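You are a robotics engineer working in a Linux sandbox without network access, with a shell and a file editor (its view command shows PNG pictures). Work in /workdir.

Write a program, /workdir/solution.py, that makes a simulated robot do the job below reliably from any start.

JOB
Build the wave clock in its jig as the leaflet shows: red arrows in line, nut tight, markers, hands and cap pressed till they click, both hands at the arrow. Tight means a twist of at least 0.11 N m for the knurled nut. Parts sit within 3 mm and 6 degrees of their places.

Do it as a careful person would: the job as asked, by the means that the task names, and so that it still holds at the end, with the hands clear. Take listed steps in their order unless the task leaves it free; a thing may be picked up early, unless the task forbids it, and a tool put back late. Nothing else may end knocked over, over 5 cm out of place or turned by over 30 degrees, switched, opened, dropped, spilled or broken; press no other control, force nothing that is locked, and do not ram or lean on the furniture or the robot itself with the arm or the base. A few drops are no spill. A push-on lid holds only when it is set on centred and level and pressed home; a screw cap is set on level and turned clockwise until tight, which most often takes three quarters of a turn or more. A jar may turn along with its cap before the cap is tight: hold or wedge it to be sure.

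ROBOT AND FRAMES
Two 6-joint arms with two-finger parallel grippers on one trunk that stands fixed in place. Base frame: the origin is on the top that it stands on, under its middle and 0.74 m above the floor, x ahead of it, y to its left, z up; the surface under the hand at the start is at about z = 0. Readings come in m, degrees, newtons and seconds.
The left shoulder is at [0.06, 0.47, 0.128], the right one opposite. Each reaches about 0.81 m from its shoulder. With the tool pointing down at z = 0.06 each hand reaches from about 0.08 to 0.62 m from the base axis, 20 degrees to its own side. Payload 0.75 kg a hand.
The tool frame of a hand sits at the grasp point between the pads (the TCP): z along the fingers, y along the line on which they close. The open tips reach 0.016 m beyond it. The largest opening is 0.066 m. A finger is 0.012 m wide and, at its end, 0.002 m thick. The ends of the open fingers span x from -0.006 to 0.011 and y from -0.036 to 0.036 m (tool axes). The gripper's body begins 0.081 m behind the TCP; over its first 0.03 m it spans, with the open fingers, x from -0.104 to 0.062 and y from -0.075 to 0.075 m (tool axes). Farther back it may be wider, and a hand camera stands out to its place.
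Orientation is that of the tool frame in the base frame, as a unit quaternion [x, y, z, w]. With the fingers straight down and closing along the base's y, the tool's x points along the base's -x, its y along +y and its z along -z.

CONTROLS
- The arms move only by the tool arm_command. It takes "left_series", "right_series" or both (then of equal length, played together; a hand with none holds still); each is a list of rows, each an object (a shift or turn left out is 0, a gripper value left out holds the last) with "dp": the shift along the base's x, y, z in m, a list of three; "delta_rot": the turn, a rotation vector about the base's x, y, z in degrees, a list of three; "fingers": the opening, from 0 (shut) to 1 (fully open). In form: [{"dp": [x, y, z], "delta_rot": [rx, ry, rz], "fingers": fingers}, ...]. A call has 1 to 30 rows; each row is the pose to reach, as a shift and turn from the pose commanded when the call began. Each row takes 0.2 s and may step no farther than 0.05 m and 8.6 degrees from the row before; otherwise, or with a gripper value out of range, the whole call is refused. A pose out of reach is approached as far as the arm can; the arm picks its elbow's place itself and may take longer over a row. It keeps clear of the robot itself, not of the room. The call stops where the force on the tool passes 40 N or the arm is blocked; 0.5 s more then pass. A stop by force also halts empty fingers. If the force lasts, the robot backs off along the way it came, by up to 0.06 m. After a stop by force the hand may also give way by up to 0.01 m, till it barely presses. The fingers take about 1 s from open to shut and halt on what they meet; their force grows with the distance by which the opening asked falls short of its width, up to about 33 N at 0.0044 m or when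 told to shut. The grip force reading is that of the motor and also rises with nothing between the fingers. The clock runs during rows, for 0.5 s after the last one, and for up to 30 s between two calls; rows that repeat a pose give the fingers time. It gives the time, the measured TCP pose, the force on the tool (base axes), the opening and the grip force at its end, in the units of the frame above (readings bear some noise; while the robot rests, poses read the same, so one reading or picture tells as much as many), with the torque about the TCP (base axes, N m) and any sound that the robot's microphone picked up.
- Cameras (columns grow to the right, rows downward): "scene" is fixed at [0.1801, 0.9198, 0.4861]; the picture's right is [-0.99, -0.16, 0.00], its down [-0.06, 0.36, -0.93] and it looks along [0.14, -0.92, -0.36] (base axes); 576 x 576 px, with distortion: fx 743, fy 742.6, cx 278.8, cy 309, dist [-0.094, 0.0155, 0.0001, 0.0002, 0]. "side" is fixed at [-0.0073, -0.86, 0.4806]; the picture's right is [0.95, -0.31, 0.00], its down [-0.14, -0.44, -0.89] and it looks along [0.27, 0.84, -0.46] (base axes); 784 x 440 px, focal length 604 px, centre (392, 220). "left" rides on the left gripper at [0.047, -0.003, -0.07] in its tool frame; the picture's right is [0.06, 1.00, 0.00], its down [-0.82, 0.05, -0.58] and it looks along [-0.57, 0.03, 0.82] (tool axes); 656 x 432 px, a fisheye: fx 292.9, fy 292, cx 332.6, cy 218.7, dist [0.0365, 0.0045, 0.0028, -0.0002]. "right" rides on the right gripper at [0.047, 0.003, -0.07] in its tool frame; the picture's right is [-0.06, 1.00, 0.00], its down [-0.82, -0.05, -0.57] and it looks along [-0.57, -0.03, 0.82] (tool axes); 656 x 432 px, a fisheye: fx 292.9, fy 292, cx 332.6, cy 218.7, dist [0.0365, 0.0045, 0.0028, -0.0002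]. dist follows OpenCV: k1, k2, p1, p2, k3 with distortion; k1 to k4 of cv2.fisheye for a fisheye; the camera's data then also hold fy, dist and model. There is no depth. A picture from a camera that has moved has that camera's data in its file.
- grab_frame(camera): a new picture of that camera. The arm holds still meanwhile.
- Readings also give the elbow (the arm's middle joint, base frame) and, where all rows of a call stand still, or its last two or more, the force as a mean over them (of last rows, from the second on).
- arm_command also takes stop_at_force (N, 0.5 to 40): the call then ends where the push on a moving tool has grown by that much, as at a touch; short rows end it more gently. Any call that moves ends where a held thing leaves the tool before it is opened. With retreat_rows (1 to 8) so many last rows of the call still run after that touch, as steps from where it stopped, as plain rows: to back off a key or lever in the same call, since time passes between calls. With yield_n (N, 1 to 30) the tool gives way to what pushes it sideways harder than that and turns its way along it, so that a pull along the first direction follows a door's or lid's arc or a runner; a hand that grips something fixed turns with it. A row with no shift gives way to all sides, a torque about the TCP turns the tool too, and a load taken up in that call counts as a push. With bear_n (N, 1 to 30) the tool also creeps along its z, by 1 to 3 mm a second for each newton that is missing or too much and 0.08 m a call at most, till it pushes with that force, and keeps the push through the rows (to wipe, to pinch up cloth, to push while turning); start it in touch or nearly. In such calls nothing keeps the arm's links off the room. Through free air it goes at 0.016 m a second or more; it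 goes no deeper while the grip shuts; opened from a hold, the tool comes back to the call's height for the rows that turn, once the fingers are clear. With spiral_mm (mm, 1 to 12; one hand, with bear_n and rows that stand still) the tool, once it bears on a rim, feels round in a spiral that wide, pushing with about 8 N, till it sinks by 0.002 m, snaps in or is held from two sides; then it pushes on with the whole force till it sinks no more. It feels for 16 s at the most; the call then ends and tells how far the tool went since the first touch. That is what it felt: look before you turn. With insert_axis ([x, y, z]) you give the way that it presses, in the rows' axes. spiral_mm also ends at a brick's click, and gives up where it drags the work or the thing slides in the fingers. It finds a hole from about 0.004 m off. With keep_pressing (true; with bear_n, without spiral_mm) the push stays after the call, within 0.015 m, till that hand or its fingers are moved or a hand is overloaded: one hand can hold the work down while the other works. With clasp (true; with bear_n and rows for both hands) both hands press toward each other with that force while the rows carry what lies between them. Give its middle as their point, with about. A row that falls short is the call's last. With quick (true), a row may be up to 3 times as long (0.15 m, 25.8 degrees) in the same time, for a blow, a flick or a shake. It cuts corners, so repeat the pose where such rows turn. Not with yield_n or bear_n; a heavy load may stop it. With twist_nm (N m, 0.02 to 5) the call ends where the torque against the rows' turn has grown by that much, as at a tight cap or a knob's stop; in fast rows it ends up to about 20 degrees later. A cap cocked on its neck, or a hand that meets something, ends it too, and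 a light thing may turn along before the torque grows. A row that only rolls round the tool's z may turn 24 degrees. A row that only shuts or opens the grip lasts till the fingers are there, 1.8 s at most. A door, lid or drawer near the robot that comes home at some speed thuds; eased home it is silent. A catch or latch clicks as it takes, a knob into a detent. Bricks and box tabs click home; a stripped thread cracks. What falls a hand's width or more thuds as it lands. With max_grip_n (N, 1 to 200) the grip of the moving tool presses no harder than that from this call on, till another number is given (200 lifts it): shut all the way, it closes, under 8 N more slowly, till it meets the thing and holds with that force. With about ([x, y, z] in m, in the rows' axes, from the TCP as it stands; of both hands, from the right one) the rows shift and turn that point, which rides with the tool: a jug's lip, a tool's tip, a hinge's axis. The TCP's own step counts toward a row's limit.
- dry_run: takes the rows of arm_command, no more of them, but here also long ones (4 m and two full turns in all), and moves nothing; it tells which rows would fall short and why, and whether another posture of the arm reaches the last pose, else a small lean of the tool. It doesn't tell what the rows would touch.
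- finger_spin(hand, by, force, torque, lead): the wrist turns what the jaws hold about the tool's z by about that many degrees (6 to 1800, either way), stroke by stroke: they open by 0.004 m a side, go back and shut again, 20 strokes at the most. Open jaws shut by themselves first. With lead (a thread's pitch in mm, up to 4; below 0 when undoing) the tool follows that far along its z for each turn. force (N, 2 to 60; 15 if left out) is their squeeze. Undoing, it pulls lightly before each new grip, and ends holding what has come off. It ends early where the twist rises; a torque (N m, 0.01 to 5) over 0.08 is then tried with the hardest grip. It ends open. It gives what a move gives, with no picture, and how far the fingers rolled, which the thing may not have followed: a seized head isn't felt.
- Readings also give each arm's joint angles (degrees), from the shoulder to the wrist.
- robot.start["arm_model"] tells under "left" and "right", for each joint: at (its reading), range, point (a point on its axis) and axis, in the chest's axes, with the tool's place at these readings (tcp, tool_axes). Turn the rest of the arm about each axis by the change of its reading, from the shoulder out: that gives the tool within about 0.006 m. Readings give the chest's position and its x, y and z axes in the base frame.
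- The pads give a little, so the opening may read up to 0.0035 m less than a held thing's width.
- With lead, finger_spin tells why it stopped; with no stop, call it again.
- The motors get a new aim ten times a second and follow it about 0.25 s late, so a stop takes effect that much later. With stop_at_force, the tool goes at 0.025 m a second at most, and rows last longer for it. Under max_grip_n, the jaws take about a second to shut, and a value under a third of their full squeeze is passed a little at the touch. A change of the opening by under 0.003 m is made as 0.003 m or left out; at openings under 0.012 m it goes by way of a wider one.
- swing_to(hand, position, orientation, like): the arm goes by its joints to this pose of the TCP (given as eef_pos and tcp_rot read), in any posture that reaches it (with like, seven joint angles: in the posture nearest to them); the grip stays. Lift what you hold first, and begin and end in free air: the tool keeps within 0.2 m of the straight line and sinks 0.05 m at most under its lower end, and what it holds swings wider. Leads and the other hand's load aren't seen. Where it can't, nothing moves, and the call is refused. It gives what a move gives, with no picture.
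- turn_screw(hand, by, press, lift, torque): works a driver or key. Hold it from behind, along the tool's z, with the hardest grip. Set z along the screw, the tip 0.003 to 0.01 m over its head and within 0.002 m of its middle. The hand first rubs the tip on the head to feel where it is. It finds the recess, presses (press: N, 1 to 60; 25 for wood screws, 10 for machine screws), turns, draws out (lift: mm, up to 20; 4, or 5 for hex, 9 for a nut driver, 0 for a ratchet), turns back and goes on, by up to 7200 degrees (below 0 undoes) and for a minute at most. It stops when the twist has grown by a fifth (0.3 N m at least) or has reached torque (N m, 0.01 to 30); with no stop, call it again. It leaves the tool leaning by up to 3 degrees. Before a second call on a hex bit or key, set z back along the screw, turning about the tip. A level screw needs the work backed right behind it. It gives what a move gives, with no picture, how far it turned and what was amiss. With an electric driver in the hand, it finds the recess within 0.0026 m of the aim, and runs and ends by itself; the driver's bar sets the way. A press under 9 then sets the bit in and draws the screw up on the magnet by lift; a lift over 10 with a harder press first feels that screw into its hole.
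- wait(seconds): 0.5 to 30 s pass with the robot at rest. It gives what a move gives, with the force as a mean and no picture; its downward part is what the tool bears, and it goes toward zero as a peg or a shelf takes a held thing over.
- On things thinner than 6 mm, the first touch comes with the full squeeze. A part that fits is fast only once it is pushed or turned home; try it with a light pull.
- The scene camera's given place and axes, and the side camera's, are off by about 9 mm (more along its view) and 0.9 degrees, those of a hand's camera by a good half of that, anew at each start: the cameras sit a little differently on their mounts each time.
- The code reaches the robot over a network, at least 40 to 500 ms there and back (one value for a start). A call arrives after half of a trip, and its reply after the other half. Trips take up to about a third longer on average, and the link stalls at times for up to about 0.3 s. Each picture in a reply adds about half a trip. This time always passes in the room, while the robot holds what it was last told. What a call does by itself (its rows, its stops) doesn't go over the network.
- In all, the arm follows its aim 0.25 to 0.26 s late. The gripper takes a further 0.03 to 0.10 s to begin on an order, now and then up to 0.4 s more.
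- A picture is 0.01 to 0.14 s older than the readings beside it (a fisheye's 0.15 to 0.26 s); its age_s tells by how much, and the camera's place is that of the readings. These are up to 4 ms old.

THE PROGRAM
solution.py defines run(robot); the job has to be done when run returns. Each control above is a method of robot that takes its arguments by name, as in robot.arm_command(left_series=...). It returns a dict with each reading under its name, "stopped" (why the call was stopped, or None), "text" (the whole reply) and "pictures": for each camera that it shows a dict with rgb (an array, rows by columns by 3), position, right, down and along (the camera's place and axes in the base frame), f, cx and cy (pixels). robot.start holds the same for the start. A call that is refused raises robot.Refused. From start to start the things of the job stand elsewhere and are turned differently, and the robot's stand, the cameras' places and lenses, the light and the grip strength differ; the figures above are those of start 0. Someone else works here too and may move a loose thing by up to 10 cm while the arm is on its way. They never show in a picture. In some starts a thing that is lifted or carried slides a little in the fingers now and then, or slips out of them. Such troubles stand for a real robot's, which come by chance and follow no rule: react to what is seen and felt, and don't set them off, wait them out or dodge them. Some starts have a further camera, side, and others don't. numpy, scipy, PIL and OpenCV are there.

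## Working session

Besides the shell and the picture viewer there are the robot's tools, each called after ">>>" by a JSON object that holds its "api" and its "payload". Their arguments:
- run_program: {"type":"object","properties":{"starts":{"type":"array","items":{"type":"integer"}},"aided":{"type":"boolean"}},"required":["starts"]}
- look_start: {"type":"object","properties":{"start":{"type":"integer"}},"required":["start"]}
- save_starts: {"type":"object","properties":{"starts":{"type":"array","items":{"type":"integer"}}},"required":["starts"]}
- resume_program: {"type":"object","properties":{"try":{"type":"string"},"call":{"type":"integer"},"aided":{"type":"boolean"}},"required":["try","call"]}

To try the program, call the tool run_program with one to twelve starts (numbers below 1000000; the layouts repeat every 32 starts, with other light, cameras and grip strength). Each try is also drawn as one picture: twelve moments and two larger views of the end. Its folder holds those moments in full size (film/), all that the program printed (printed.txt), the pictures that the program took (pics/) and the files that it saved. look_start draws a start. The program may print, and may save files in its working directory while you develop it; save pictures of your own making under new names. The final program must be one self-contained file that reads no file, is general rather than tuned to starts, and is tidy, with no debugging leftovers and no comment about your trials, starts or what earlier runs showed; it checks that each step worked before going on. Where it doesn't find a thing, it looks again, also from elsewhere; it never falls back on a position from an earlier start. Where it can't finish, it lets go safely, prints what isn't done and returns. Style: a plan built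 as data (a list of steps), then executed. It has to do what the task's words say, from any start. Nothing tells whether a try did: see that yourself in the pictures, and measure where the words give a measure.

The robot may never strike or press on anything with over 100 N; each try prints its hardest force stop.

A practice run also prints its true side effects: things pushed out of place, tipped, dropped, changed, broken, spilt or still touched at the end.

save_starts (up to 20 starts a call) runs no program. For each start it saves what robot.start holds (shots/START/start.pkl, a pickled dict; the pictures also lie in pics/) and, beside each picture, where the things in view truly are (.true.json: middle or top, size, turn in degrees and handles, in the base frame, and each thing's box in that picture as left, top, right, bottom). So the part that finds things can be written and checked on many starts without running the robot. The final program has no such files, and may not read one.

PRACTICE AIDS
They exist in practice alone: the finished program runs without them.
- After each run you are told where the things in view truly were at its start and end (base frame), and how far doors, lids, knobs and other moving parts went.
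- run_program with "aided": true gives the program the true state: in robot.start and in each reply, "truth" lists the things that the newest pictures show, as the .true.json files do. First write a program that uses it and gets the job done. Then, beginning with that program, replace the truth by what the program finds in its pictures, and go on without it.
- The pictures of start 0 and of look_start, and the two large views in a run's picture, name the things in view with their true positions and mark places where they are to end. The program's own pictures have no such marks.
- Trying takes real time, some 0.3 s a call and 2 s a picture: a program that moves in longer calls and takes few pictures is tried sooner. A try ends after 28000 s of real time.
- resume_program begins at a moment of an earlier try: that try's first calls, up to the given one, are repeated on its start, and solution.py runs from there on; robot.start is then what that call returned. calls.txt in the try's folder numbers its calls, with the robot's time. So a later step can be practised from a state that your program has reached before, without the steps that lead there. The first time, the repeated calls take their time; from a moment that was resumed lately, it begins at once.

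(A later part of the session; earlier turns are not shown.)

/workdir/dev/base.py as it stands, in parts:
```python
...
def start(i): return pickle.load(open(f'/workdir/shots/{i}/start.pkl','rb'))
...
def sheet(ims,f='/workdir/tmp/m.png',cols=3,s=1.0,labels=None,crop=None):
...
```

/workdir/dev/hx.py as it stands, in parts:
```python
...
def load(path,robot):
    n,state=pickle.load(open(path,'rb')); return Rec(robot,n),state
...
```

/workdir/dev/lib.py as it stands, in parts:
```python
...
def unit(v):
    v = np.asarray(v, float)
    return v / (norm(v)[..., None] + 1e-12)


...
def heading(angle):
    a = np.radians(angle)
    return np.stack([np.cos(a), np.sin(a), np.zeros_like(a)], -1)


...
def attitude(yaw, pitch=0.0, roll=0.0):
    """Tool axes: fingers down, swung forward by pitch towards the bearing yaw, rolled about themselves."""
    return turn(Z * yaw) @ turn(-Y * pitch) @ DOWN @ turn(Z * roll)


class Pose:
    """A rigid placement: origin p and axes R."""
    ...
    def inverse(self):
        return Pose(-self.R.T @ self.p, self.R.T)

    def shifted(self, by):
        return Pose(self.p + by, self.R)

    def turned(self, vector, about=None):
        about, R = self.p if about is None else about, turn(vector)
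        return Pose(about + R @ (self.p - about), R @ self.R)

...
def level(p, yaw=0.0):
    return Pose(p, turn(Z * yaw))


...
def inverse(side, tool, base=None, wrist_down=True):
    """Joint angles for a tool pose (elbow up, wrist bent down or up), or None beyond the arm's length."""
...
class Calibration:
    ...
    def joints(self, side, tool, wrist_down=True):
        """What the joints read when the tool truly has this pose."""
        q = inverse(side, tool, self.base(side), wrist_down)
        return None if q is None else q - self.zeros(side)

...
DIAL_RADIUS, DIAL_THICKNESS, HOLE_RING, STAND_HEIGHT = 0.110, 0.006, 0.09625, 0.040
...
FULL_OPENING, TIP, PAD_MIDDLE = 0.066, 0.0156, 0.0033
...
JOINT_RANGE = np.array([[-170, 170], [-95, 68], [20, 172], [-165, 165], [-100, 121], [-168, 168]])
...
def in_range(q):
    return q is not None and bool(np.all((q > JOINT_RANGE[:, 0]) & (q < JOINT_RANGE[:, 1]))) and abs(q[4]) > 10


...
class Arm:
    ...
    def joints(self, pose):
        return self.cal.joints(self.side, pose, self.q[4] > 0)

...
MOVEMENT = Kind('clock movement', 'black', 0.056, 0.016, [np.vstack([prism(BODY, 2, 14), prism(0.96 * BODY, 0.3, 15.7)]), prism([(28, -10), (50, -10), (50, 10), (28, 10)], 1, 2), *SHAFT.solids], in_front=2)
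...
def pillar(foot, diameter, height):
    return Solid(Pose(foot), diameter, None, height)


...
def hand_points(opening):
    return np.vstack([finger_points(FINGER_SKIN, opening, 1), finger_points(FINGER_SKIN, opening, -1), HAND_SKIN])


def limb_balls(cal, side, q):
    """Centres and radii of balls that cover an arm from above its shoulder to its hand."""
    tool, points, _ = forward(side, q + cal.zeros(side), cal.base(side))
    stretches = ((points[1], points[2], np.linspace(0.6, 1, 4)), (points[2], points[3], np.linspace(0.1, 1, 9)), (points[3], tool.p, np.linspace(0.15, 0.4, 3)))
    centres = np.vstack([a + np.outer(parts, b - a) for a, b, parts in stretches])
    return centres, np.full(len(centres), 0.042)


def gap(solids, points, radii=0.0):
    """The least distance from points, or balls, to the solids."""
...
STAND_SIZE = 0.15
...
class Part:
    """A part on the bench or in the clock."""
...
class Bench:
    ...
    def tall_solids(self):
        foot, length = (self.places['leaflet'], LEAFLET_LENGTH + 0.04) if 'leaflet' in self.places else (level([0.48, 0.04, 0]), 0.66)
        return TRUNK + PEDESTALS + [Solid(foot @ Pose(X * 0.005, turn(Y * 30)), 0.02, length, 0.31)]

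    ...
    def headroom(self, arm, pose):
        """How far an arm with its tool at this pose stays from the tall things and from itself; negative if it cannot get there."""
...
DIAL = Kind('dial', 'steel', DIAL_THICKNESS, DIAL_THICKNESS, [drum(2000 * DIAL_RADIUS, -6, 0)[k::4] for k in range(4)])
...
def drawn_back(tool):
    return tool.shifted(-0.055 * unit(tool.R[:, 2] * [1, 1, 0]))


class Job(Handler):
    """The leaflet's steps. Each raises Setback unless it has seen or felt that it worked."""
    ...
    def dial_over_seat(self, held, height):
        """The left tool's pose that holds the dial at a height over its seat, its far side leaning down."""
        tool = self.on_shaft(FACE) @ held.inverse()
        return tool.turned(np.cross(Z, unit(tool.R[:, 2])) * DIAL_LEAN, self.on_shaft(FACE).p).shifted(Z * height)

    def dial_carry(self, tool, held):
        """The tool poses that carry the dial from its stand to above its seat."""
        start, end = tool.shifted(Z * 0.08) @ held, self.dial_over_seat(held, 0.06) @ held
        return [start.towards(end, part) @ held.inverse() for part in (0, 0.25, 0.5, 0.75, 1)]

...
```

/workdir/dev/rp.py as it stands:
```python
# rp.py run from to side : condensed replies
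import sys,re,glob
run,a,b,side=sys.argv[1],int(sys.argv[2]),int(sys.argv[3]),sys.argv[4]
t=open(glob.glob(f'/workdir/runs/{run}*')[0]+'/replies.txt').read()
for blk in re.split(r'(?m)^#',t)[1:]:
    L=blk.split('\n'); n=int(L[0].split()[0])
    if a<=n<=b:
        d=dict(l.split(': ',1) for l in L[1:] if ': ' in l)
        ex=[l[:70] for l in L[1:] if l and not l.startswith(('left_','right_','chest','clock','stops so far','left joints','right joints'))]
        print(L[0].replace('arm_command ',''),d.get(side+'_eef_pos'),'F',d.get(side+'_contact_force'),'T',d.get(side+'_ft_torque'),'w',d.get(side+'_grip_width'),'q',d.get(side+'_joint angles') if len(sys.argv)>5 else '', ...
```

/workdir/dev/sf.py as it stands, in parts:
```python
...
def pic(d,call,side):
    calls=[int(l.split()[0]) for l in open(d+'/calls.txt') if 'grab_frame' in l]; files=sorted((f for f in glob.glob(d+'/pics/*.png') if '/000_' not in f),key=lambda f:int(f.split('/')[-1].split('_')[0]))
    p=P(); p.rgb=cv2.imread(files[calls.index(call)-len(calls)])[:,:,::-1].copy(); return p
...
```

```bash
cd /workdir/dev; python3 rp.py 036_start17 163 173 left q | cut -c1-230; python3 rp.py 036_start15 217 226 left q | cut -c1-260; python3 - <<'EOF'
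from sf import *
ims=[];lab=[]
for r,c in (('036_start17',174),('036_start14',195)):
    d=glob.glob(f'/workdir/runs/{r}*')[0]; ims.append(pic(d,c,'').rgb); lab.append(r)
sheet(ims,cols=2,labels=lab)
EOF
```

```text
163 {} [29] [0.2831, 0.4694, 0.0894] F [0.3, -0.1, -1.2] T [-0.07, -0.03, 0.05] w 0.0661 q [-38.3, 19.5, 0.0, 129.3, 44.7, 99.4, -67.3] 
165 {} [4] [0.2818, 0.4697, 0.0575] F [-1.7, -2.4, 0.0] T [-0.02, 0.0, -0.02] w 0.0661 q [-38.4, 25.5, 0.0, 129.3, 43.9, 95.3, -71.2] 
166 {} [4] [0.2828, 0.4703, 0.0579] F [-0.5, 0.0, -2.1] T [-0.09, 0.03, -0.04] w 0.0661 q [-38.4, 25.4, 0.0, 129.0, 43.9, 95.4, -71.2] 
167 {} [11] [0.278, 0.4166, 0.0585] F [2.4, 2.3, -2.6] T [-0.07, -0.01, -0.05] w 0.0661 q [-30.3, 22.3, 0.0, 136.6, 51.4, 90.0, -72.7] 
168 {'max_grip_n': 200} [8] [0.2779, 0.4165, 0.0586] F [2.2, 0.9, -0.7] T [-0.11, -0.01, 0.03] w 0.0054 q [-30.3, 22.2, 0.0, 136.6, 51.4, 90.0, -73.2] 
169 {} [30] [0.2625, 0.1768, 0.1165] F [-4.3, 2.2, 0.6] T [0.21, 0.03, 0.11] w 0.0054 q [26.7, 1.5, 0.0, 146.8, 105.1, 62.4, -69.4] 
170 {} [30] [0.2694, 0.1178, 0.1241] F [1.3, -9.5, -1.9] T [0.13, 0.08, 0.21] w 0.0054 q [78.4, 25.8, 0.0, 87.6, -42.5, 94.4, -118.0] 
171 {} [20] [0.2582, 0.0955, 0.1141] F [0.8, -2.4, -1.4] T [0.1, 0.24, -0.12] w 0.0056 q [69.8, 8.4, 0.0, 146.3, -160.2, 57.0, -97.8] 
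172 {} [22] [0.2582, 0.0958, 0.1143] F [1.7, -0.5, -0.9] T [0.07, 0.23, -0.04] w 0.0054 q [69.8, 8.4, 0.0, 146.4, -160.2, 57.2, -97.8] 
173 {} [7] [0.2591, 0.0961, 0.1168] F [0.6, -1.6, -5.4] T [-0.09, 0.12, -0.05] w 0.0054 q [69.6, 8.2, 0.0, 146.4, -160.4, 57.7, -98.5] 
217 {} [11] [0.3015, 0.1752, 0.0721] F [-0.8, 1.9, 1.5] T [0.16, 0.03, -0.11] w 0.0059 q [37.8, 20.3, 0.0, 153.6, 154.3, 79.2, -85.8] 
218 {} [2] [0.3012, 0.175, 0.0735] F [-0.6, 1.1, -0.1] T [-0.14, -0.07, -0.05] w 0.0121 q [37.8, 20.5, 0.0, 153.6, 154.3, 80.0, -85.8] 
219 {} [2] [0.3013, 0.175, 0.0735] F [-0.8, 0.3, 0.9] T [0.04, 0.0, -0.04] w 0.0242 q [37.8, 20.5, 0.0, 153.6, 154.3, 80.0, -85.8] 
220 {} [2] [0.3013, 0.1749, 0.0735] F [-0.8, 1.5, 1.2] T [0.06, 0.02, -0.03] w 0.0382 q [37.8, 20.5, 0.0, 153.6, 154.3, 80.0, -85.8] 
221 {} [2] [0.3014, 0.1749, 0.0735] F [-0.3, 1.0, 2.5] T [0.1, 0.08, -0.02] w 0.0523 q [37.8, 20.5, 0.0, 153.6, 154.3, 80.0, -85.8] 
222 {} [2] [0.3014, 0.1748, 0.0736] F [-0.5, 1.2, 1.3] T [0.11, 0.05, -0.01] w 0.0659 q [37.8, 20.5, 0.0, 153.6, 154.3, 80.0, -85.8] 
223 {} [11] [0.2744, 0.2181, 0.0779] F [2.4, -2.1, 3.2] T [0.2, 0.11, 0.11] w 0.0659 q [30.6, 19.9, 0.0, 162.6, 147.3, 88.5, -89.0] ['left hand out of reach, approached as far as the arm can: row 10 (row ']
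224 {} [3] [0.2742, 0.2182, 0.0778] F [2.5, -2.0, 4.3] T [0.18, 0.09, 0.08] w 0.0659 q [30.6, 19.9, 0.0, 162.6, 147.3, 88.5, -89.0] 
225 {} [12] [0.2741, 0.2183, 0.0777] F [2.6, -2.0, 3.7] T [0.2, 0.07, 0.07] w 0.0659 q [30.6, 19.9, 0.0, 162.7, 147.3, 88.5, -89.0] ['left hand out of reach, approached as far as the arm can: row 1 (row 1']
226 {} [3] [0.2739, 0.2184, 0.0777] F [2.5, -2.3, 3.3] T [0.16, 0.09, 0.06] w 0.0659 q [30.6, 19.9, 0.0, 162.7, 147.3, 88.6, -89.0] 
```

View /workdir/tmp/m.png

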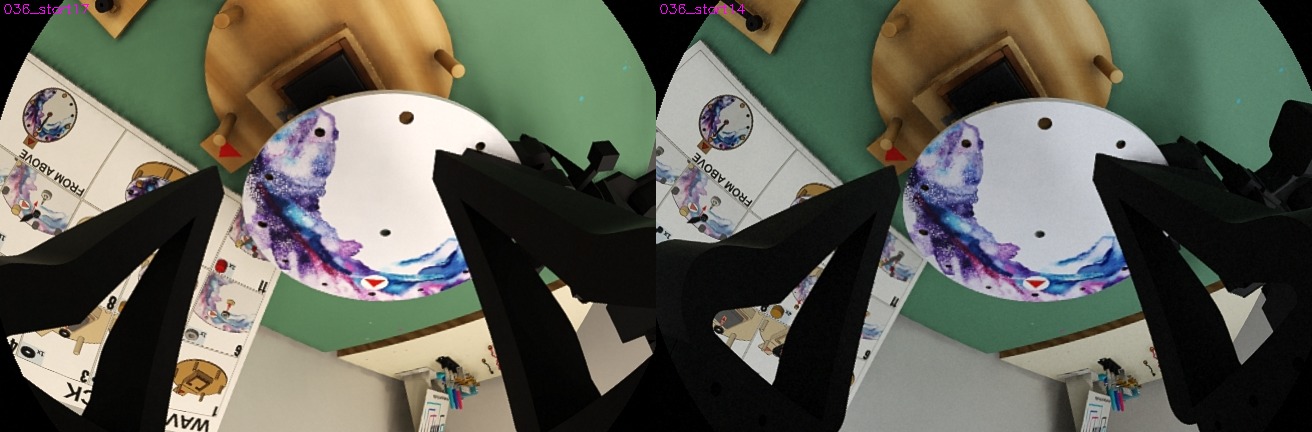

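```bash
cd /workdir/dev; cat p1.py | cut -c1-220; python3 - <<'EOF'
import pickle
s=pickle.load(open('/workdir/shots/0/start.pkl','rb'))
print([j['range'] for j in s['arm_model']['left']['joints']] if 'joints' in s['arm_model']['left'] else s['arm_model']['left'])
EOF
```

```text
from dv import *
import tr,sys
for run in ('019_start28','019_start6','019_start19','019_start4'):
    b,T,F=load_bench(run); b.__class__=Job; P=b.shots+b.scenes(); b.take_stock(P)
    def show(part,base,goals,final=True):
        t=time.time(); r=b.plan_move(part,base,goals,final); s=f'{part.kind.name:15s} tilt{part.pose.tilt:4.0f} {base} {time.time()-t:.1f}s '
        if not r: print(s,'NONE'); return
        arm,tool,l=r; g=b.places[base]@l.goal@l.held.inverse()
        print(s,f'{arm.side} lean {180-tool.tilt:.0f}/{180-g.tilt:.0f} depth {1000*(TIP-l.held(Z*part.kind.height/2)[2]):.1f} to tilt {l.goal.tilt:.0f} q {arm.joints(tool).round()[2:]} {arm.joints(g).round()[2:]}'); retu
    print(run,'jig dist',norm((b.places['jig'].p-SHOULDER['right'])[:2]).round(3),{k.name:b.missing(k) for k in KIT if b.missing(k)})
    m=b.loose(MOVEMENT)[0]; m.pose=b.places['jig']@level(Z*.03); m.fitted=True
    show(b.loose(RUBBER)[0],'jig',spun(RUBBER,level(Z*.052)))
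    for p in b.loose():
        for k in range(3):
          if p.pose.tilt>10:
            for base,goals in b.staging_goals(p):
                r=show(p,base,goals,False)
                if r: p.pose=b.places[base]@r[2].goal; break
    b.places['dial']=b.on_shaft(FACE)
    for k,z in ((BRASS,.006),(NUT,.007),(HOUR,.010),(MINUTE,.018),(CAP,.026)): show(b.loose(k)[0],'dial',spun(k,level(Z*z)))
    if run[-2:]=='t4':
        p=b.loose(BRASS)[0]; p.pose=level([0.3,-0.36,0])
        if not show(p,'dial',spun(BRASS,level(Z*.006))):
            for base,goals in b.staging_goals(p):
                r=show(p,base,goals,False)
                if r: p.pose=b.places[base]@r[2].goal; break
            show(p,'dial',spun(BRASS,level(Z*.006)))
{'at': [0.19, -2.16, 0.0, 78.57, -0.09, 104.33, 0.14], 'range': [[-175.0, 175.0], [-104.0, 70.0], [0.0, 0.0], [2.0, 178.0], [-175.0, 175.0], [-105.0, 126.0], [-175.0, 175.0]], 'point': [[0.06, 0.47, -0.048], [0.06, 0.47, 0.0], [0.06, 0.47, 0.0], [0.1082, 0.4698, 0.3021], [0.3026, 0.4692, 0.349], [0.3998, 0.4689, 0.3725], [0.3985, 0.469, 0.2678]], 'axis': [[0.0, 0.0, -1.0], [0.0033, 1.0, 0.0], [0.0, 0.0, 0.0], [0.0033, 1.0, 0.0], [-0.972, 0.0032, -0.2349], [0.003, 1.0, 0.0015], [0.0129, -0.0015, 0.9999]], 'slides': [False, False, False, False, False, False, False], 'tcp': [0.3973, 0.4692, 0.1728], 'tool_axes': [[-0.9999, -0.0003, 0.0121], [-0.0003, 1.0, 0.0015], [-0.0121, 0.0015, -0.9999]]}
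```

```bash
cd /workdir/dev; wc -l lay.py feas.py; cut -c1-200 lay.py | head -30; cut -c1-200 feas.py | head -20; ls ../tmp/*.pkl ../tmp/*.json 2>/dev/null; ls ../shots/0 ../shots/0/pics; python3 -c "
import json; d=json.load(open('/workdir/shots/0/pics/000_scene.true.json')); print(type(d), str(d)[:700])"
```

```text
  17 lay.py
  26 feas.py
  43 total
from dv import *
xs=np.arange(0.0,0.8,0.004); ys=np.arange(0.55,-0.5,-0.004); g=np.stack(np.meshgrid(xs,ys,[0.006]),-1)[:,:,0]
def proj(c,P):
    v=(P-np.array(c['position']))@np.array([c['right'],c['down'],c['along']]).T; z=np.maximum(v[...,2],1e-3); u=v[...,:2]/z[...,None]; r2=(u**2).sum(-1)
    k=c['dist'] if c.get('dist') is not None else [0,0]; u=u*(1+k[0]*r2+k[1]*r2**2)[...,None]; out=u*c['f']+[c['cx'],c['cy']]; out[(v[...,2]<.01)|(r2>1)]=-99; return out
out=[]
for st in range(32):
    S=pickle.load(open(f'/workdir/shots/{st}/start.pkl','rb')); P=S['pictures']; tot=0
    for n in ('scene','side'):
        if n in P:
            c=P[n]; im=cv2.remap(c['rgb'],proj(c,g).astype(np.float32),None,cv2.INTER_LINEAR).astype(np.float32)+1
            tot=tot+(((im[...,0]>im[...,1])&(im[...,2]<0.75*im[...,1]))*1.-((im[...,0]<0.85*im[...,1])&(im[...,1]>40)))*unit(np.array(c['position'])-[.3,.05,0])[2]**2
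    r=np.hypot(*np.mgrid[-36:37,-36:37])*.004; K=(r<.1147)/(r<.1147).sum()-((r>.118)&(r<.135))/((r>.118)&(r<.135)).sum()
    sc=cv2.filter2D(tot.astype(np.float32),-1,K.astype(np.float32)); sc[(g[...,1]<-.05)|(g[...,1]>.2)|(g[...,0]>.42)]=-9; j=g[np.unravel_index(sc.argmax(),sc.shape)]
    T=truth(st); d=[t for t in T if 'dial' in t['name']][0]; out.append((j*[1,1,0],np.array(d['centre']),d['yaw']+90))
    print(st,j[:2],d['centre'][:2],d['yaw']+90,'L',np.round(S['left_eef_pos'],2),'R',np.round(S['right_eef_pos'],2))
pickle.dump(out,open('/workdir/tmp/lay.pkl','wb'))
from dv import *
L=pickle.load(open('../tmp/lay.pkl','rb')); cal=Calibration()
def jig_solids(J): return [pillar(J.p,0.23,0.006),Solid(J@level([0.0,0,0]),0.1,0.08,0.036)]+[pillar(J(0.1*heading(-15+60.*k)),0.012,0.049) for k in range(6)]
def ok(pose,solids,w,wd=True):
    q=cal.joints('left',pose,wd)
    if not in_range(q): return -1
    pts=pose(hand_points(w)); c,r=limb_balls(cal,'left',q)
    return min(gap(solids,pts),gap(solids[:6],c,r),c[:,2].min()-0.042+0.0, pts[:,2].min()+0.007)
for st,(j,d,a) in enumerate(L):
    J=level(j); D=level(d*[1,1,0]+Z*0.043,a); seat=level(j+Z*0.052)
    leaf=Solid(Pose([j[0]+0.16+0.005,0.05,0],turn(Y*30)),0.01,0.62,0.3)
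    S=TRUNK+PEDESTALS[:2]+[leaf,pillar(d*[1,1,0],0.11,0.04)]+jig_solids(J); res=[]
    for psi in (0,15,-15,30,-30,45,-45):
      for beta in range(-90,270,5):
        for roll in (90,-90):
          for wd in (True,False):
            g=Pose(D.p+0.092*heading(beta)+Z*0.0235,attitude(beta+180+psi,80,roll)); way=heading(beta+180.+psi)
            c1=ok(g,S,0.066,wd)
            if c1<0.008: continue
            c1=min(c1,ok(g.shifted(-way*0.05),S,0.066,wd))
../tmp/c8.pkl
../tmp/id0.pkl
../tmp/id2.pkl
../tmp/id7.pkl
../tmp/id9.pkl
../tmp/lay.pkl
../tmp/parts_019_start19.pkl
../tmp/parts_019_start28.pkl
../tmp/parts_019_start4.pkl
../tmp/parts_019_start6.pkl
../shots/0:
pics
start.pkl

../shots/0/pics:
000_left.json
000_left.png
000_left.true.json
000_right.json
000_right.png
000_right.true.json
000_scene.json
000_scene.png
000_scene.true.json
000_side.json
000_side.png
000_side.true.json
<class 'dict'> {'time_s': 0.0, 'things': [{'name': 'clock movement', 'centre': [0.198, -0.398, 0.027], 'size': [0.056, 0.078, 0.054], 'yaw': 38.0, 'tilt': 0, 'foot_top_z': [0.0, 0.055], 'box': [358, 264, 399, 300]}, {'name': 'poured clock dial', 'centre': [0.264, 0.278, 0.043], 'size': [0.22, 0.22, 0.006], 'yaw': -101.0, 'tilt': 0, 'foot_top_z': [0.04, 0.046], 'box': [192, 420, 410, 551]}, {'name': 'rubber washer', 'centre': [0.438, -0.107, 0.018], 'size': [0.024, 0.024, 0.003], 'yaw': -97.0, 'tilt': 0, 'foot_top_z': [0.016, 0.019], 'box': [212, 334, 228, 342]}, {'name': 'brass washer', 'centre': [0.431, -0.167, 0.017], 'size': [0.02, 0.02, 0.002], 'yaw': -97.0, 'tilt': 0, 'foot_top_z': [0.016, 0.018], 'bo
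```

```bash
cd /workdir/dev; cat > p2.py <<'EOF'
from dv import *
import sys
L=pickle.load(open('../tmp/lay.pkl','rb'))
class R: pass
def bench(st):
    r=R(); r.start=pickle.load(open(f'/workdir/shots/{st}/start.pkl','rb')); b=Job(r); j,d,a=L[st]; j=np.round(j/0.05)*0.05
    b.places.update(jig=level(j),dial=level(d*[1,1,0]+Z*.046,a),leaflet=level([j[0]+0.17,0.05,0])); b.stand=pillar(d*[1,1,0],STAND_SIZE,STAND_HEIGHT)
    b.parts.append(Part(MOVEMENT,level(j+Z*.03),True)); return b
def plan(b,wd):
    arm,dial,solids,best=b.left,b.places['dial'],b.solids(['dial']),(-1,None); arm.q[4]=abs(arm.q[4])*(1 if wd else -1); rim=np.vstack(DIAL.solids)
    for skew,side,roll in itertools.product((0,15,-15,30,-30,45,-45),range(0,360,5),(90,-90)):
        tool=Pose(dial.p+0.092*heading(side)+Z*0.0205,attitude(side+180+skew,80,roll))
        held=tool.inverse()@dial.shifted(Z*0.0235).turned(heading(side+270+skew)*10,tool.p)
        end=b.dial_over_seat(held,0.011); poses=[drawn_back(tool),tool]+b.dial_carry(tool,held)+[end,drawn_back(end)]
        if not all(map(arm.reaches,poses)): continue
        q=np.array([arm.joints(p) for p in poses])
        if np.abs(np.diff(q,axis=0)).max()>55: continue
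        room=min(0.02,(q[:,2].min()-30)/1000,(163-q[:,2].max())/700,(np.abs(q[:,4]).min()-10)/700,(JOINT_RANGE[:,1]-q).min()/400,(q-JOINT_RANGE[:,0]).min()/400)-abs(skew)/9000
        for k,pose in enumerate(poses):
            if room>best[0]:
                low=[s for s in solids[1:] if k>1 or s is not b.stand]
                room=min(room,b.headroom(arm,pose)-0.008,gap(low,pose(hand_points(FULL_OPENING))),gap(low,*limb_balls(b.cal,'left',q[k])),gap(b.tall_solids(),(pose@held)(rim)) if 1<k<7 else 1)
        if room>best[0]: best=room,(skew,side,roll,q[0].round().astype(int).tolist(),q[-1].round().astype(int).tolist())
    return best
if __name__=='__main__':
  for st in map(int,sys.argv[1:]):
    b=bench(st); a,c=plan(b,True),plan(b,False)
    print(st,b.places['jig'].p[:2],b.places['dial'].p[:2],round(b.places['dial'].yaw),'| %.1f'%(a[0]*1e3),a[1] and a[1][:2],'| %.1f'%(c[0]*1e3),c[1] and c[1][:2],flush=True)
EOF
(python3 p2.py $(seq 0 15) > ../tmp/o1.txt &  python3 p2.py $(seq 16 31) > ../tmp/o2.txt; wait); cat ../tmp/o1.txt ../tmp/o2.txt
```

```text
0 [0.35 0.05] [0.264 0.278] -11 | 20.0 (0, 60) | 9.7 (30, 55)
1 [0.35 0.05] [0.346 0.338] -9 | 11.4 (-45, 135) | 9.0 (-15, 115)
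2 [0.3 0.1] [0.294 0.398] -27 | 2.8 (-45, 110) | -9.9 (45, 55)
3 [0.35 0.05] [0.315 0.283] -44 | 2.8 (-45, 110) | 6.4 (0, 90)
4 [0.35 0.05] [0.288 0.282] -27 | 14.8 (15, 40) | -0.7 (-30, 120)
5 [0.35 0.05] [0.284 0.268] -8 | 20.0 (0, 60) | 6.8 (30, 50)
6 [0.35 0.05] [0.279 0.329] -25 | 18.2 (15, 45) | 0.0 (0, 100)
7 [0.35 0.05] [0.262 0.298] -5 | 20.0 (0, 65) | 8.5 (30, 60)
8 [0.3  0.05] [0.253 0.246] -3 | 17.8 (-15, 70) | 6.8 (15, 60)
9 [0.25 0.05] [0.28  0.289] -16 | -1.4 (-45, 120) | -4.4 (-15, 100)
10 [0.3 0. ] [0.302 0.242] -3 | 5.1 (0, 60) | -1.5 (45, 25)
11 [0.3 0.1] [0.271 0.347] -11 | 10.7 (15, 50) | -17.1 (30, 70)
12 [0.3 0.1] [0.305 0.4  ] -16 | 4.1 (-45, 120) | -4.5 (45, 60)
13 [0.3 0.1] [0.282 0.318] -2 | 11.2 (0, 60) | -3.6 (45, 40)
14 [0.35 0.05] [0.348 0.346] -39 | 11.2 (-30, 95) | 4.0 (15, 85)
15 [0.3 0.1] [0.306 0.408] -42 | -2.8 (15, 55) | -1000.0 None
16 [0.3 0.1] [0.32  0.358] -23 | 1.4 (-45, 115) | -8.9 (30, 65)
17 [0.35 0.05] [0.305 0.325] -44 | 6.4 (-45, 105) | 2.5 (15, 80)
18 [0.3 0.1] [0.331 0.401] -17 | 6.8 (-45, 115) | -2.9 (45, 55)
19 [0.3 0.1] [0.265 0.336] -15 | 10.8 (0, 55) | -16.6 (45, 75)
20 [0.35 0.05] [0.353 0.325] -54 | 6.4 (-15, 75) | 2.8 (30, 60)
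21 [0.35 0.05] [0.261 0.246] -4 | 20.0 (0, 65) | 14.9 (30, 60)
22 [0.35 0.1 ] [0.254 0.354] 4 | 20.0 (0, 75) | 6.8 (45, 60)
23 [0.35 0.05] [0.309 0.303] -23 | 13.6 (15, 40) | 4.6 (-15, 110)
24 [0.25 0.05] [0.138 0.236] 1 | 10.5 (45, 135) | 6.5 (-45, 190)
25 [0.35 0.05] [0.226 0.225] -41 | 20.0 (0, 40) | 11.5 (45, 25)
26 [0.35 0.05] [0.383 0.282] -11 | 14.3 (-30, 120) | 14.3 (-30, 120)
27 [0.35 0.  ] [0.348 0.311] -47 | 13.9 (-30, 90) | 8.3 (15, 80)
28 [0.25 0.05] [0.154 0.251] -32 | 20.0 (0, 40) | 8.3 (45, 25)
29 [0.35 0.05] [0.347 0.269] -22 | 8.2 (-45, 125) | 7.7 (-45, 130)
30 [0.25 0.  ] [0.301 0.228] -3 | 6.9 (-45, 130) | 6.9 (-45, 130)
31 [0.35 0.05] [0.294 0.302] -41 | 2.8 (30, 20) | 4.9 (0, 90)
```

```bash
cd /workdir/dev; cat > p3.py <<'EOF'
from p2 import *
def room(b,tool,low,wd):
    arm=b.left; arm.q[4]=abs(arm.q[4])*(1 if wd else -1); best=(9,'')
    for p in (tool,tool.shifted(-0.045*unit(tool.R[:,2]*[1,1,0]))):
        q=arm.joints(p)
        if not in_range(q): return -0.099,'r'
        best=min(best,((163-q[2])/700,'3'),((q[2]-30)/1000,'e'),((abs(q[4])-10)/700,'5'),(min((JOINT_RANGE[:,1]-q).min(),(q-JOINT_RANGE[:,0]).min())/400,'j'),(b.headroom(arm,p)-.008,'h'),(gap(low,p(hand_points(FULL_OPENING))),'l'),(gap(low,*limb_balls(b.cal,'left',q)),'a'))
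    return best
for st in map(int,sys.argv[1:]):
    b=bench(st); dial=b.places['dial']; S=b.solids(['dial'])[1:]; print(st,b.places['jig'].p[:2],dial.p[:2],round(dial.yaw)); dirs=range(-170,41,10)
    print('   dir ',' '.join('%4d'%d for d in dirs))
    for name,c,z,pitch,low in (('stand',dial.p,0.0665,80,[s for s in S if s is not b.stand]),('jig',b.places['jig'].p,0.0755,83.5,S)):
        for wd in (True,False):
            row=[max(room(b,Pose(c*[1,1,0]+0.092*heading(d+180.-sk)+Z*z,attitude(d,pitch,roll)),low,wd) for sk in (0,20,-20,40,-40) for roll in (90,-90)) for d in dirs]
            print('%6s%s'%(name,'+' if wd else '-'),' '.join('    ' if r[0]<-0.02 else '%3d%s'%(r[0]*1e3,r[1]) for r in row))
EOF
python3 p3.py 15 2 3 9 16 10
```

```text
15 [0.3 0.1] [0.306 0.408] -42
   dir  -170 -160 -150 -140 -130 -120 -110 -100  -90  -80  -70  -60  -50  -40  -30  -20  -10    0   10   20   30   40
 stand+                           11j  25j  37h  37h  37h  37h  313  193   73 -11h           -18h   53  173  27h  29h
 stand-                                               11j  16j  23j  193   73 -11h           -18h   53  173  25j  18j
   jig+                  4h  14l  20l  14l   9l  10a   33  -1l   13  -1l   23  11l  20l  20l  10l  -2l      -10h     
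   jig-                           11j  14l   9l  10a   33  -1l   13  -1l   23  11l  20l  20l  10l  -2l               
2 [0.3 0.1] [0.294 0.398] -27
   dir  -170 -160 -150 -140 -130 -120 -110 -100  -90  -80  -70  -60  -50  -40  -30  -20  -10    0   10   20   30   40
 stand+                       4j  16j  29j  37h  37h  37h  37h  273  153   33                -11h   83  203  28h  32h
 stand-                                           2j  13h  16j  25j  153   33                -11h   83  203  21j  14j
   jig+                  4h  14l  20l  16l   9l   2l   1l  -2l  -2l  -1l   23  11l  20l  20l  10l  -2l      -10h     
   jig-                           11j  16l   9l   2l   1l  -2l  -2l  -1l   23  11l  20l  20l  10l  -2l               
3 [0.35 0.05] [0.315 0.283] -44
   dir  -170 -160 -150 -140 -130 -120 -110 -100  -90  -80  -70  -60  -50  -40  -30  -20  -10    0   10   20   30   40
 stand+                  7j  23j  37h  37h  37h  37h  37h  253  113  -33             03  153  283  37h  37h  37h  37h
 stand-                                 2j  16j  23j  32j  253  113  -33             03  153  283  29j  213  13j     
   jig+                      14l  13l   9l   6l  -5l -13l   8l -19l  133  173  20l  20l  17l  10l -17h  -2l -17h     
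   jig-                           12j   9l   6l  -5l -13l   8l   93  133  173  20l  20l  17l  10l -17h               
9 [0.25 0.05] [0.28  0.289] -16
   dir  -170 -160 -150 -140 -130 -120 -110 -100  -90  -80  -70  -60  -50  -40  -30  -20  -10    0   10   20   30   40
 stand+             0j  15j  30j  37h  37h  37h  37h  293  163   33 -18h             23  153  283  36l  37h  37h  37h
 stand-                                 6j  19j  22j  293  163   33 -18h             23  153  283  23j  20j   7j     
   jig+                      -3l  -7l  -2l -12l  -5l   03 -19l   13  133  193  20l  18l  16l   7l                    
   jig-                      -3l  -7l  -2l -12l  -5l   03   03   13  133  193  20l  18l  16l   7l                    
16 [0.3 0.1] [0.32  0.358] -23
   dir  -170 -160 -150 -140 -130 -120 -110 -100  -90  -80  -70  -60  -50  -40  -30  -20  -10    0   10   20   30   40
 stand+                       6j  21j  36j  37h  37h  37h  373  243  113  -13            -9h   73  193  30l  31l  34l
 stand-                                          11j  17j  26j  243  113  -13            -9h   73  193  29j  22j  15j
   jig+                  4h   7h   7l  -2l  -4l  -8l   1l  -2l  -7h  -1l   23  11l  20l  20l  10l  -2l      -10h     
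   jig-                            7l  -2l  -4l  -8l   1l  -2l  -33  -1l   23  11l  20l  20l  10l  -2l               
10 [0.3 0. ] [0.302 0.242] -3
   dir  -170 -160 -150 -140 -130 -120 -110 -100  -90  -80  -70  -60  -50  -40  -30  -20  -10    0   10   20   30   40
 stand+                 17j  34j  37h  37h  37h  37h  313  173   23            -23  123  273  37h  37h  37h  37h   4h
 stand-                                13j  253  31j  313  173   23            -23  123  273  34j  25j  17j   3j     
   jig+                      -8l  -3h  -2l  -3l -13l   8l -15l   0l  193  22l  20l  18l  16l                         
   jig-                      -8l  -3h  -2l  -3l -13l   8l  14l  163  193  22l  20l  18l  16l                         
```

```bash
cd /workdir; wc src/*.py; cat dev/tr.py
```

```text
   149    653   4937 src/a_geometry.py
   241   1361  10762 src/b_camera.py
   134    728   6895 src/c_calibration.py
   152   1054   8226 src/d_landmarks.py
   176   1141   9405 src/e_arm.py
   137    905   7056 src/f_parts.py
    60    424   3130 src/g_room.py
   218   1393  12113 src/h_bench.py
   184   1396  11361 src/i_stock.py
   342   2265  18377 src/j_handling.py
   435   2606  23582 src/k_job.py
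  2228  13926 115844 total
# practice harness: tracing, checkpoints
import sys,time,pickle,os,traceback,inspect as _i
import lib
from lib import *
from hx import Rec,mm,note
import dv
np.set_printoptions(precision=3,suppress=True,linewidth=190)
PEEK=False; LOG=None; FITS=[]; RB=None; JOB=None
def log(*a): print(f'#{RB.n if RB else 0}',*a,file=LOG,flush=True)
def ps(p): return f'{mm(p.p)} yaw{p.yaw:.1f} tilt{p.tilt:.1f}'
def caller():
    f=sys._getframe(2)
    while f.f_code.co_name.startswith('<') or f.f_code.co_name in('tried','best_fit'): f=f.f_back
    return f.f_code.co_name
def install():
    fp,fs,look,nt=lib.fit_part,lib.fit_shape,Arm.look,Arm.note
    def keep(who,what,start,f,views):
        FITS.append((RB.n,who,what,f,[(p.call,p.side,c,p.width) for p,c in views]))
        log('  fit',who,getattr(what,'name',None) or getattr(what,'func',what).__name__,'d',mm(f.pose.p-start.p),turn_of(f.pose.R@start.R.T).round(1),'sup %.2f/%d'%(f.support,f.count),'->',ps(f.pose) if who!='measure_load' else mm(f.pose.p))
    def fit_part(kind,start,sigma,views,reach=0.004):
        f=fp(kind,start,sigma,views,reach); who=caller()
        if who not in('examine','see','take','measure_load'): keep(who,kind,start,f,views)
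        return f
    bf=lib.best_fit
    def best_fit(kind,starts,sigma,views,reach=0.004):
        f=bf(kind,starts,sigma,views,reach); who=caller()
        if who=='see': FITS.append((RB.n,who,kind,f,[(p.call,p.side,c,p.width) for p,c in views]))
        else: keep(who,kind,starts[0],f,views)
        return f
    lib.best_fit=best_fit
    def fit_shape(shape,start,sigma,views,reach=0.004):
        f=fs(shape,start,sigma,views,reach); keep(caller(),shape,start,f,views); return f
    lib.fit_part,lib.fit_shape=fit_part,fit_shape
    def look2(s): p=look(s); p.call=RB.n; return p
    Arm.look=look2
    def note2(s,reply,adrift=False):
        r=nt(s,reply,adrift); t=note(reply)
        if t or reply['stopped']: log('  NOTE',s.side,reply['stopped'],t,'at',mm(s.pose.p),'w',s.width)
        return r
    Arm.note=note2
    ex=Stock.examine
    def examine(s,k,pl,y,P,known=None):
        r=ex(s,k,pl,y,P,known)
        if r[1] and (r[0]>0.45 or known):
            FITS.append((RB.n,'examine',k,Fit(r[1],r[0],0),[(p.call,p.side,c,p.width) for p,c in s.best_views(P,k.middle(r[1]))]))
            if len(P)<3: log('  examine',k.name,'%.2f'%r[0],ps(r[1]),'d',known and mm(r[1].p-known.p))
        return r
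    Stock.examine=examine
    def wrapm(cls,name,fmt):
        m=getattr(cls,name)
        def w(s,*a,**k):
            t=time.process_time(); r=m(s,*a,**k); log(' ',name,fmt(s,r,*a,**k),'cpu%.1f'%(time.process_time()-t)); return r
        setattr(cls,name,w)
    def fm(s,r,part,base,goals,final=True,taken_as=None):
        if not r: return f'{part.kind.name} {ps(part.pose)} {base} NONE'
        arm,tool,l=r; g=s.places[base]@l.goal@l.held.inverse()
        return f'{part.kind.name} {ps(part.pose)} {arm.side}{" BALL" if taken_as else ""} gripyaw {(l.held.R[:,0].round(2)).tolist() if part.kind in HANDS else ""} lean {180-tool.tilt:.0f}/{180-g.tilt:.0f} depth {1000*(TIP-l.held(Z*part.kind.height/2)[2]):.1f} to {base} {ps(s.places[base]@l.goal)} q {arm.joints(tool).round()} {arm.joints(g).round()}'
    wrapm(Handler,'plan_move',fm)
    wrapm(Handler,'take',lambda s,r,arm,tool,l:f'w {arm.width}')
    wrapm(Handler,'press',lambda s,r,*a,**k:f'height {r*1000:.1f}')
    wrapm(Stock,'survey',lambda s,r,*a:str({k.name:s.missing(k) for k in KIT if s.missing(k)}))
    wrapm(Job,'plan_dial_grip',lambda s,r:f'{ps(r[0])} q {s.left.joints(r[0]).round()} {s.left.joints(s.dial_over_seat(r[1],.011)).round()}')
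    def miss(tag,arm):
        if JOB and arm.load and arm.load.part.kind is not DIAL:
            t=JOB.aim(arm); log('   ',tag,mm(arm.pose.p-t.p),turn_of(arm.pose.R@t.R.T).round(1),'F',arm.force,'w',arm.width)
            if PEEK and arm.load.part.kind in HANDS:
                h=arm.load.held; JOB.measure_load(arm,arm.look()); log('    peek',tag,ps(arm.pose@arm.load.held)); arm.load.held=h
        else: log('   ',tag,'at',mm(arm.pose(PINCH)),'F',arm.force)
    pu,sd=Arm.push,Arm.send
    def push(s,goal,forces,at):
        if tuple(forces)==(2,4,4,4): miss('down',s)
        pu(s,goal,forces,at); miss('push%d'%forces[-1],s)
    def send(s,c,opening=None,**o):
        sd(s,c,opening,**o)
        if 'bear_n' in o: miss('spiral',s)
    Arm.push,Arm.send=push,send
    wrapm(Job,'see',lambda s,r,k,seat,*a:f'{k.name} d {mm(r.pose.p-seat.p)} {ps(r.pose)} sup {r.support:.2f}/{r.count} dial {ps(s.places["dial"])} jig yaw {s.places["jig"].yaw:.1f}')
    wrapm(Job,'nut_holds',lambda s,r,arm:f'{r} {arm.twist}')
    Job.recover=(lambda m:lambda s:(log('RECOVER'),m(s)))(Job.recover)
    lib.print=lambda *a:(log('PRINT',*a),print(f'#{RB.n}',*a))
    lg=Handler.let_go
    def let_go(s,arm,*a):
        if arm.load: log('  let_go',ps(arm.pose@arm.load.held),'miss',mm(arm.pose.p-s.aim(arm).p))
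        return lg(s,arm,*a)
    Handler.let_go=let_go
def save(job,name):
    pics=job.cal.pictures; job.cal.pictures=[] if name!=2 else pics
    for p in pics: p.forget()
    for a in job.arms.values(): a.robot=None; a.reply={k:v for k,v in a.reply.items() if k!='pictures'}
    pickle.dump((RB.n,job),open(f'ck_{name}.pkl','wb')); job.cal.pictures=pics
    for a in job.arms.values(): a.robot=RB
def begin(robot,ck=None):
    global LOG,RB,JOB
    LOG=open('log.txt','w'); install()
    if ck:
        n,job=pickle.load(open(ck,'rb')); RB=Rec(robot,n)
        for a in job.arms.values(): a.robot=RB; a.read(robot.start); a.clicks=job.clicks
    else: RB=Rec(robot); job=Job(RB)
    JOB=job; return job
def end(job): job.cal.pictures=[]; pickle.dump((FITS,job.cal),open('fits.pkl','wb'))
def drive(robot,ck=None,only=range(99),hook=None):
    job=begin(robot,ck)
    try:
        if hook: hook(job)
        for k,(name,action) in enumerate(job.plan()):
            if k not in only: continue
            log('STEP',k,name); n=RB.n
            if not job.attempt(action): print('gave up at',k,name); break
            if RB.n>n: save(job,k); log('DONE',k,'clock',max(job.right.reply['clock'],job.left.reply['clock']))
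        else: print('all done, call',RB.n)
        job.stand_down()
    except Exception: print(traceback.format_exc()[-900:])
    finally: end(job)
```

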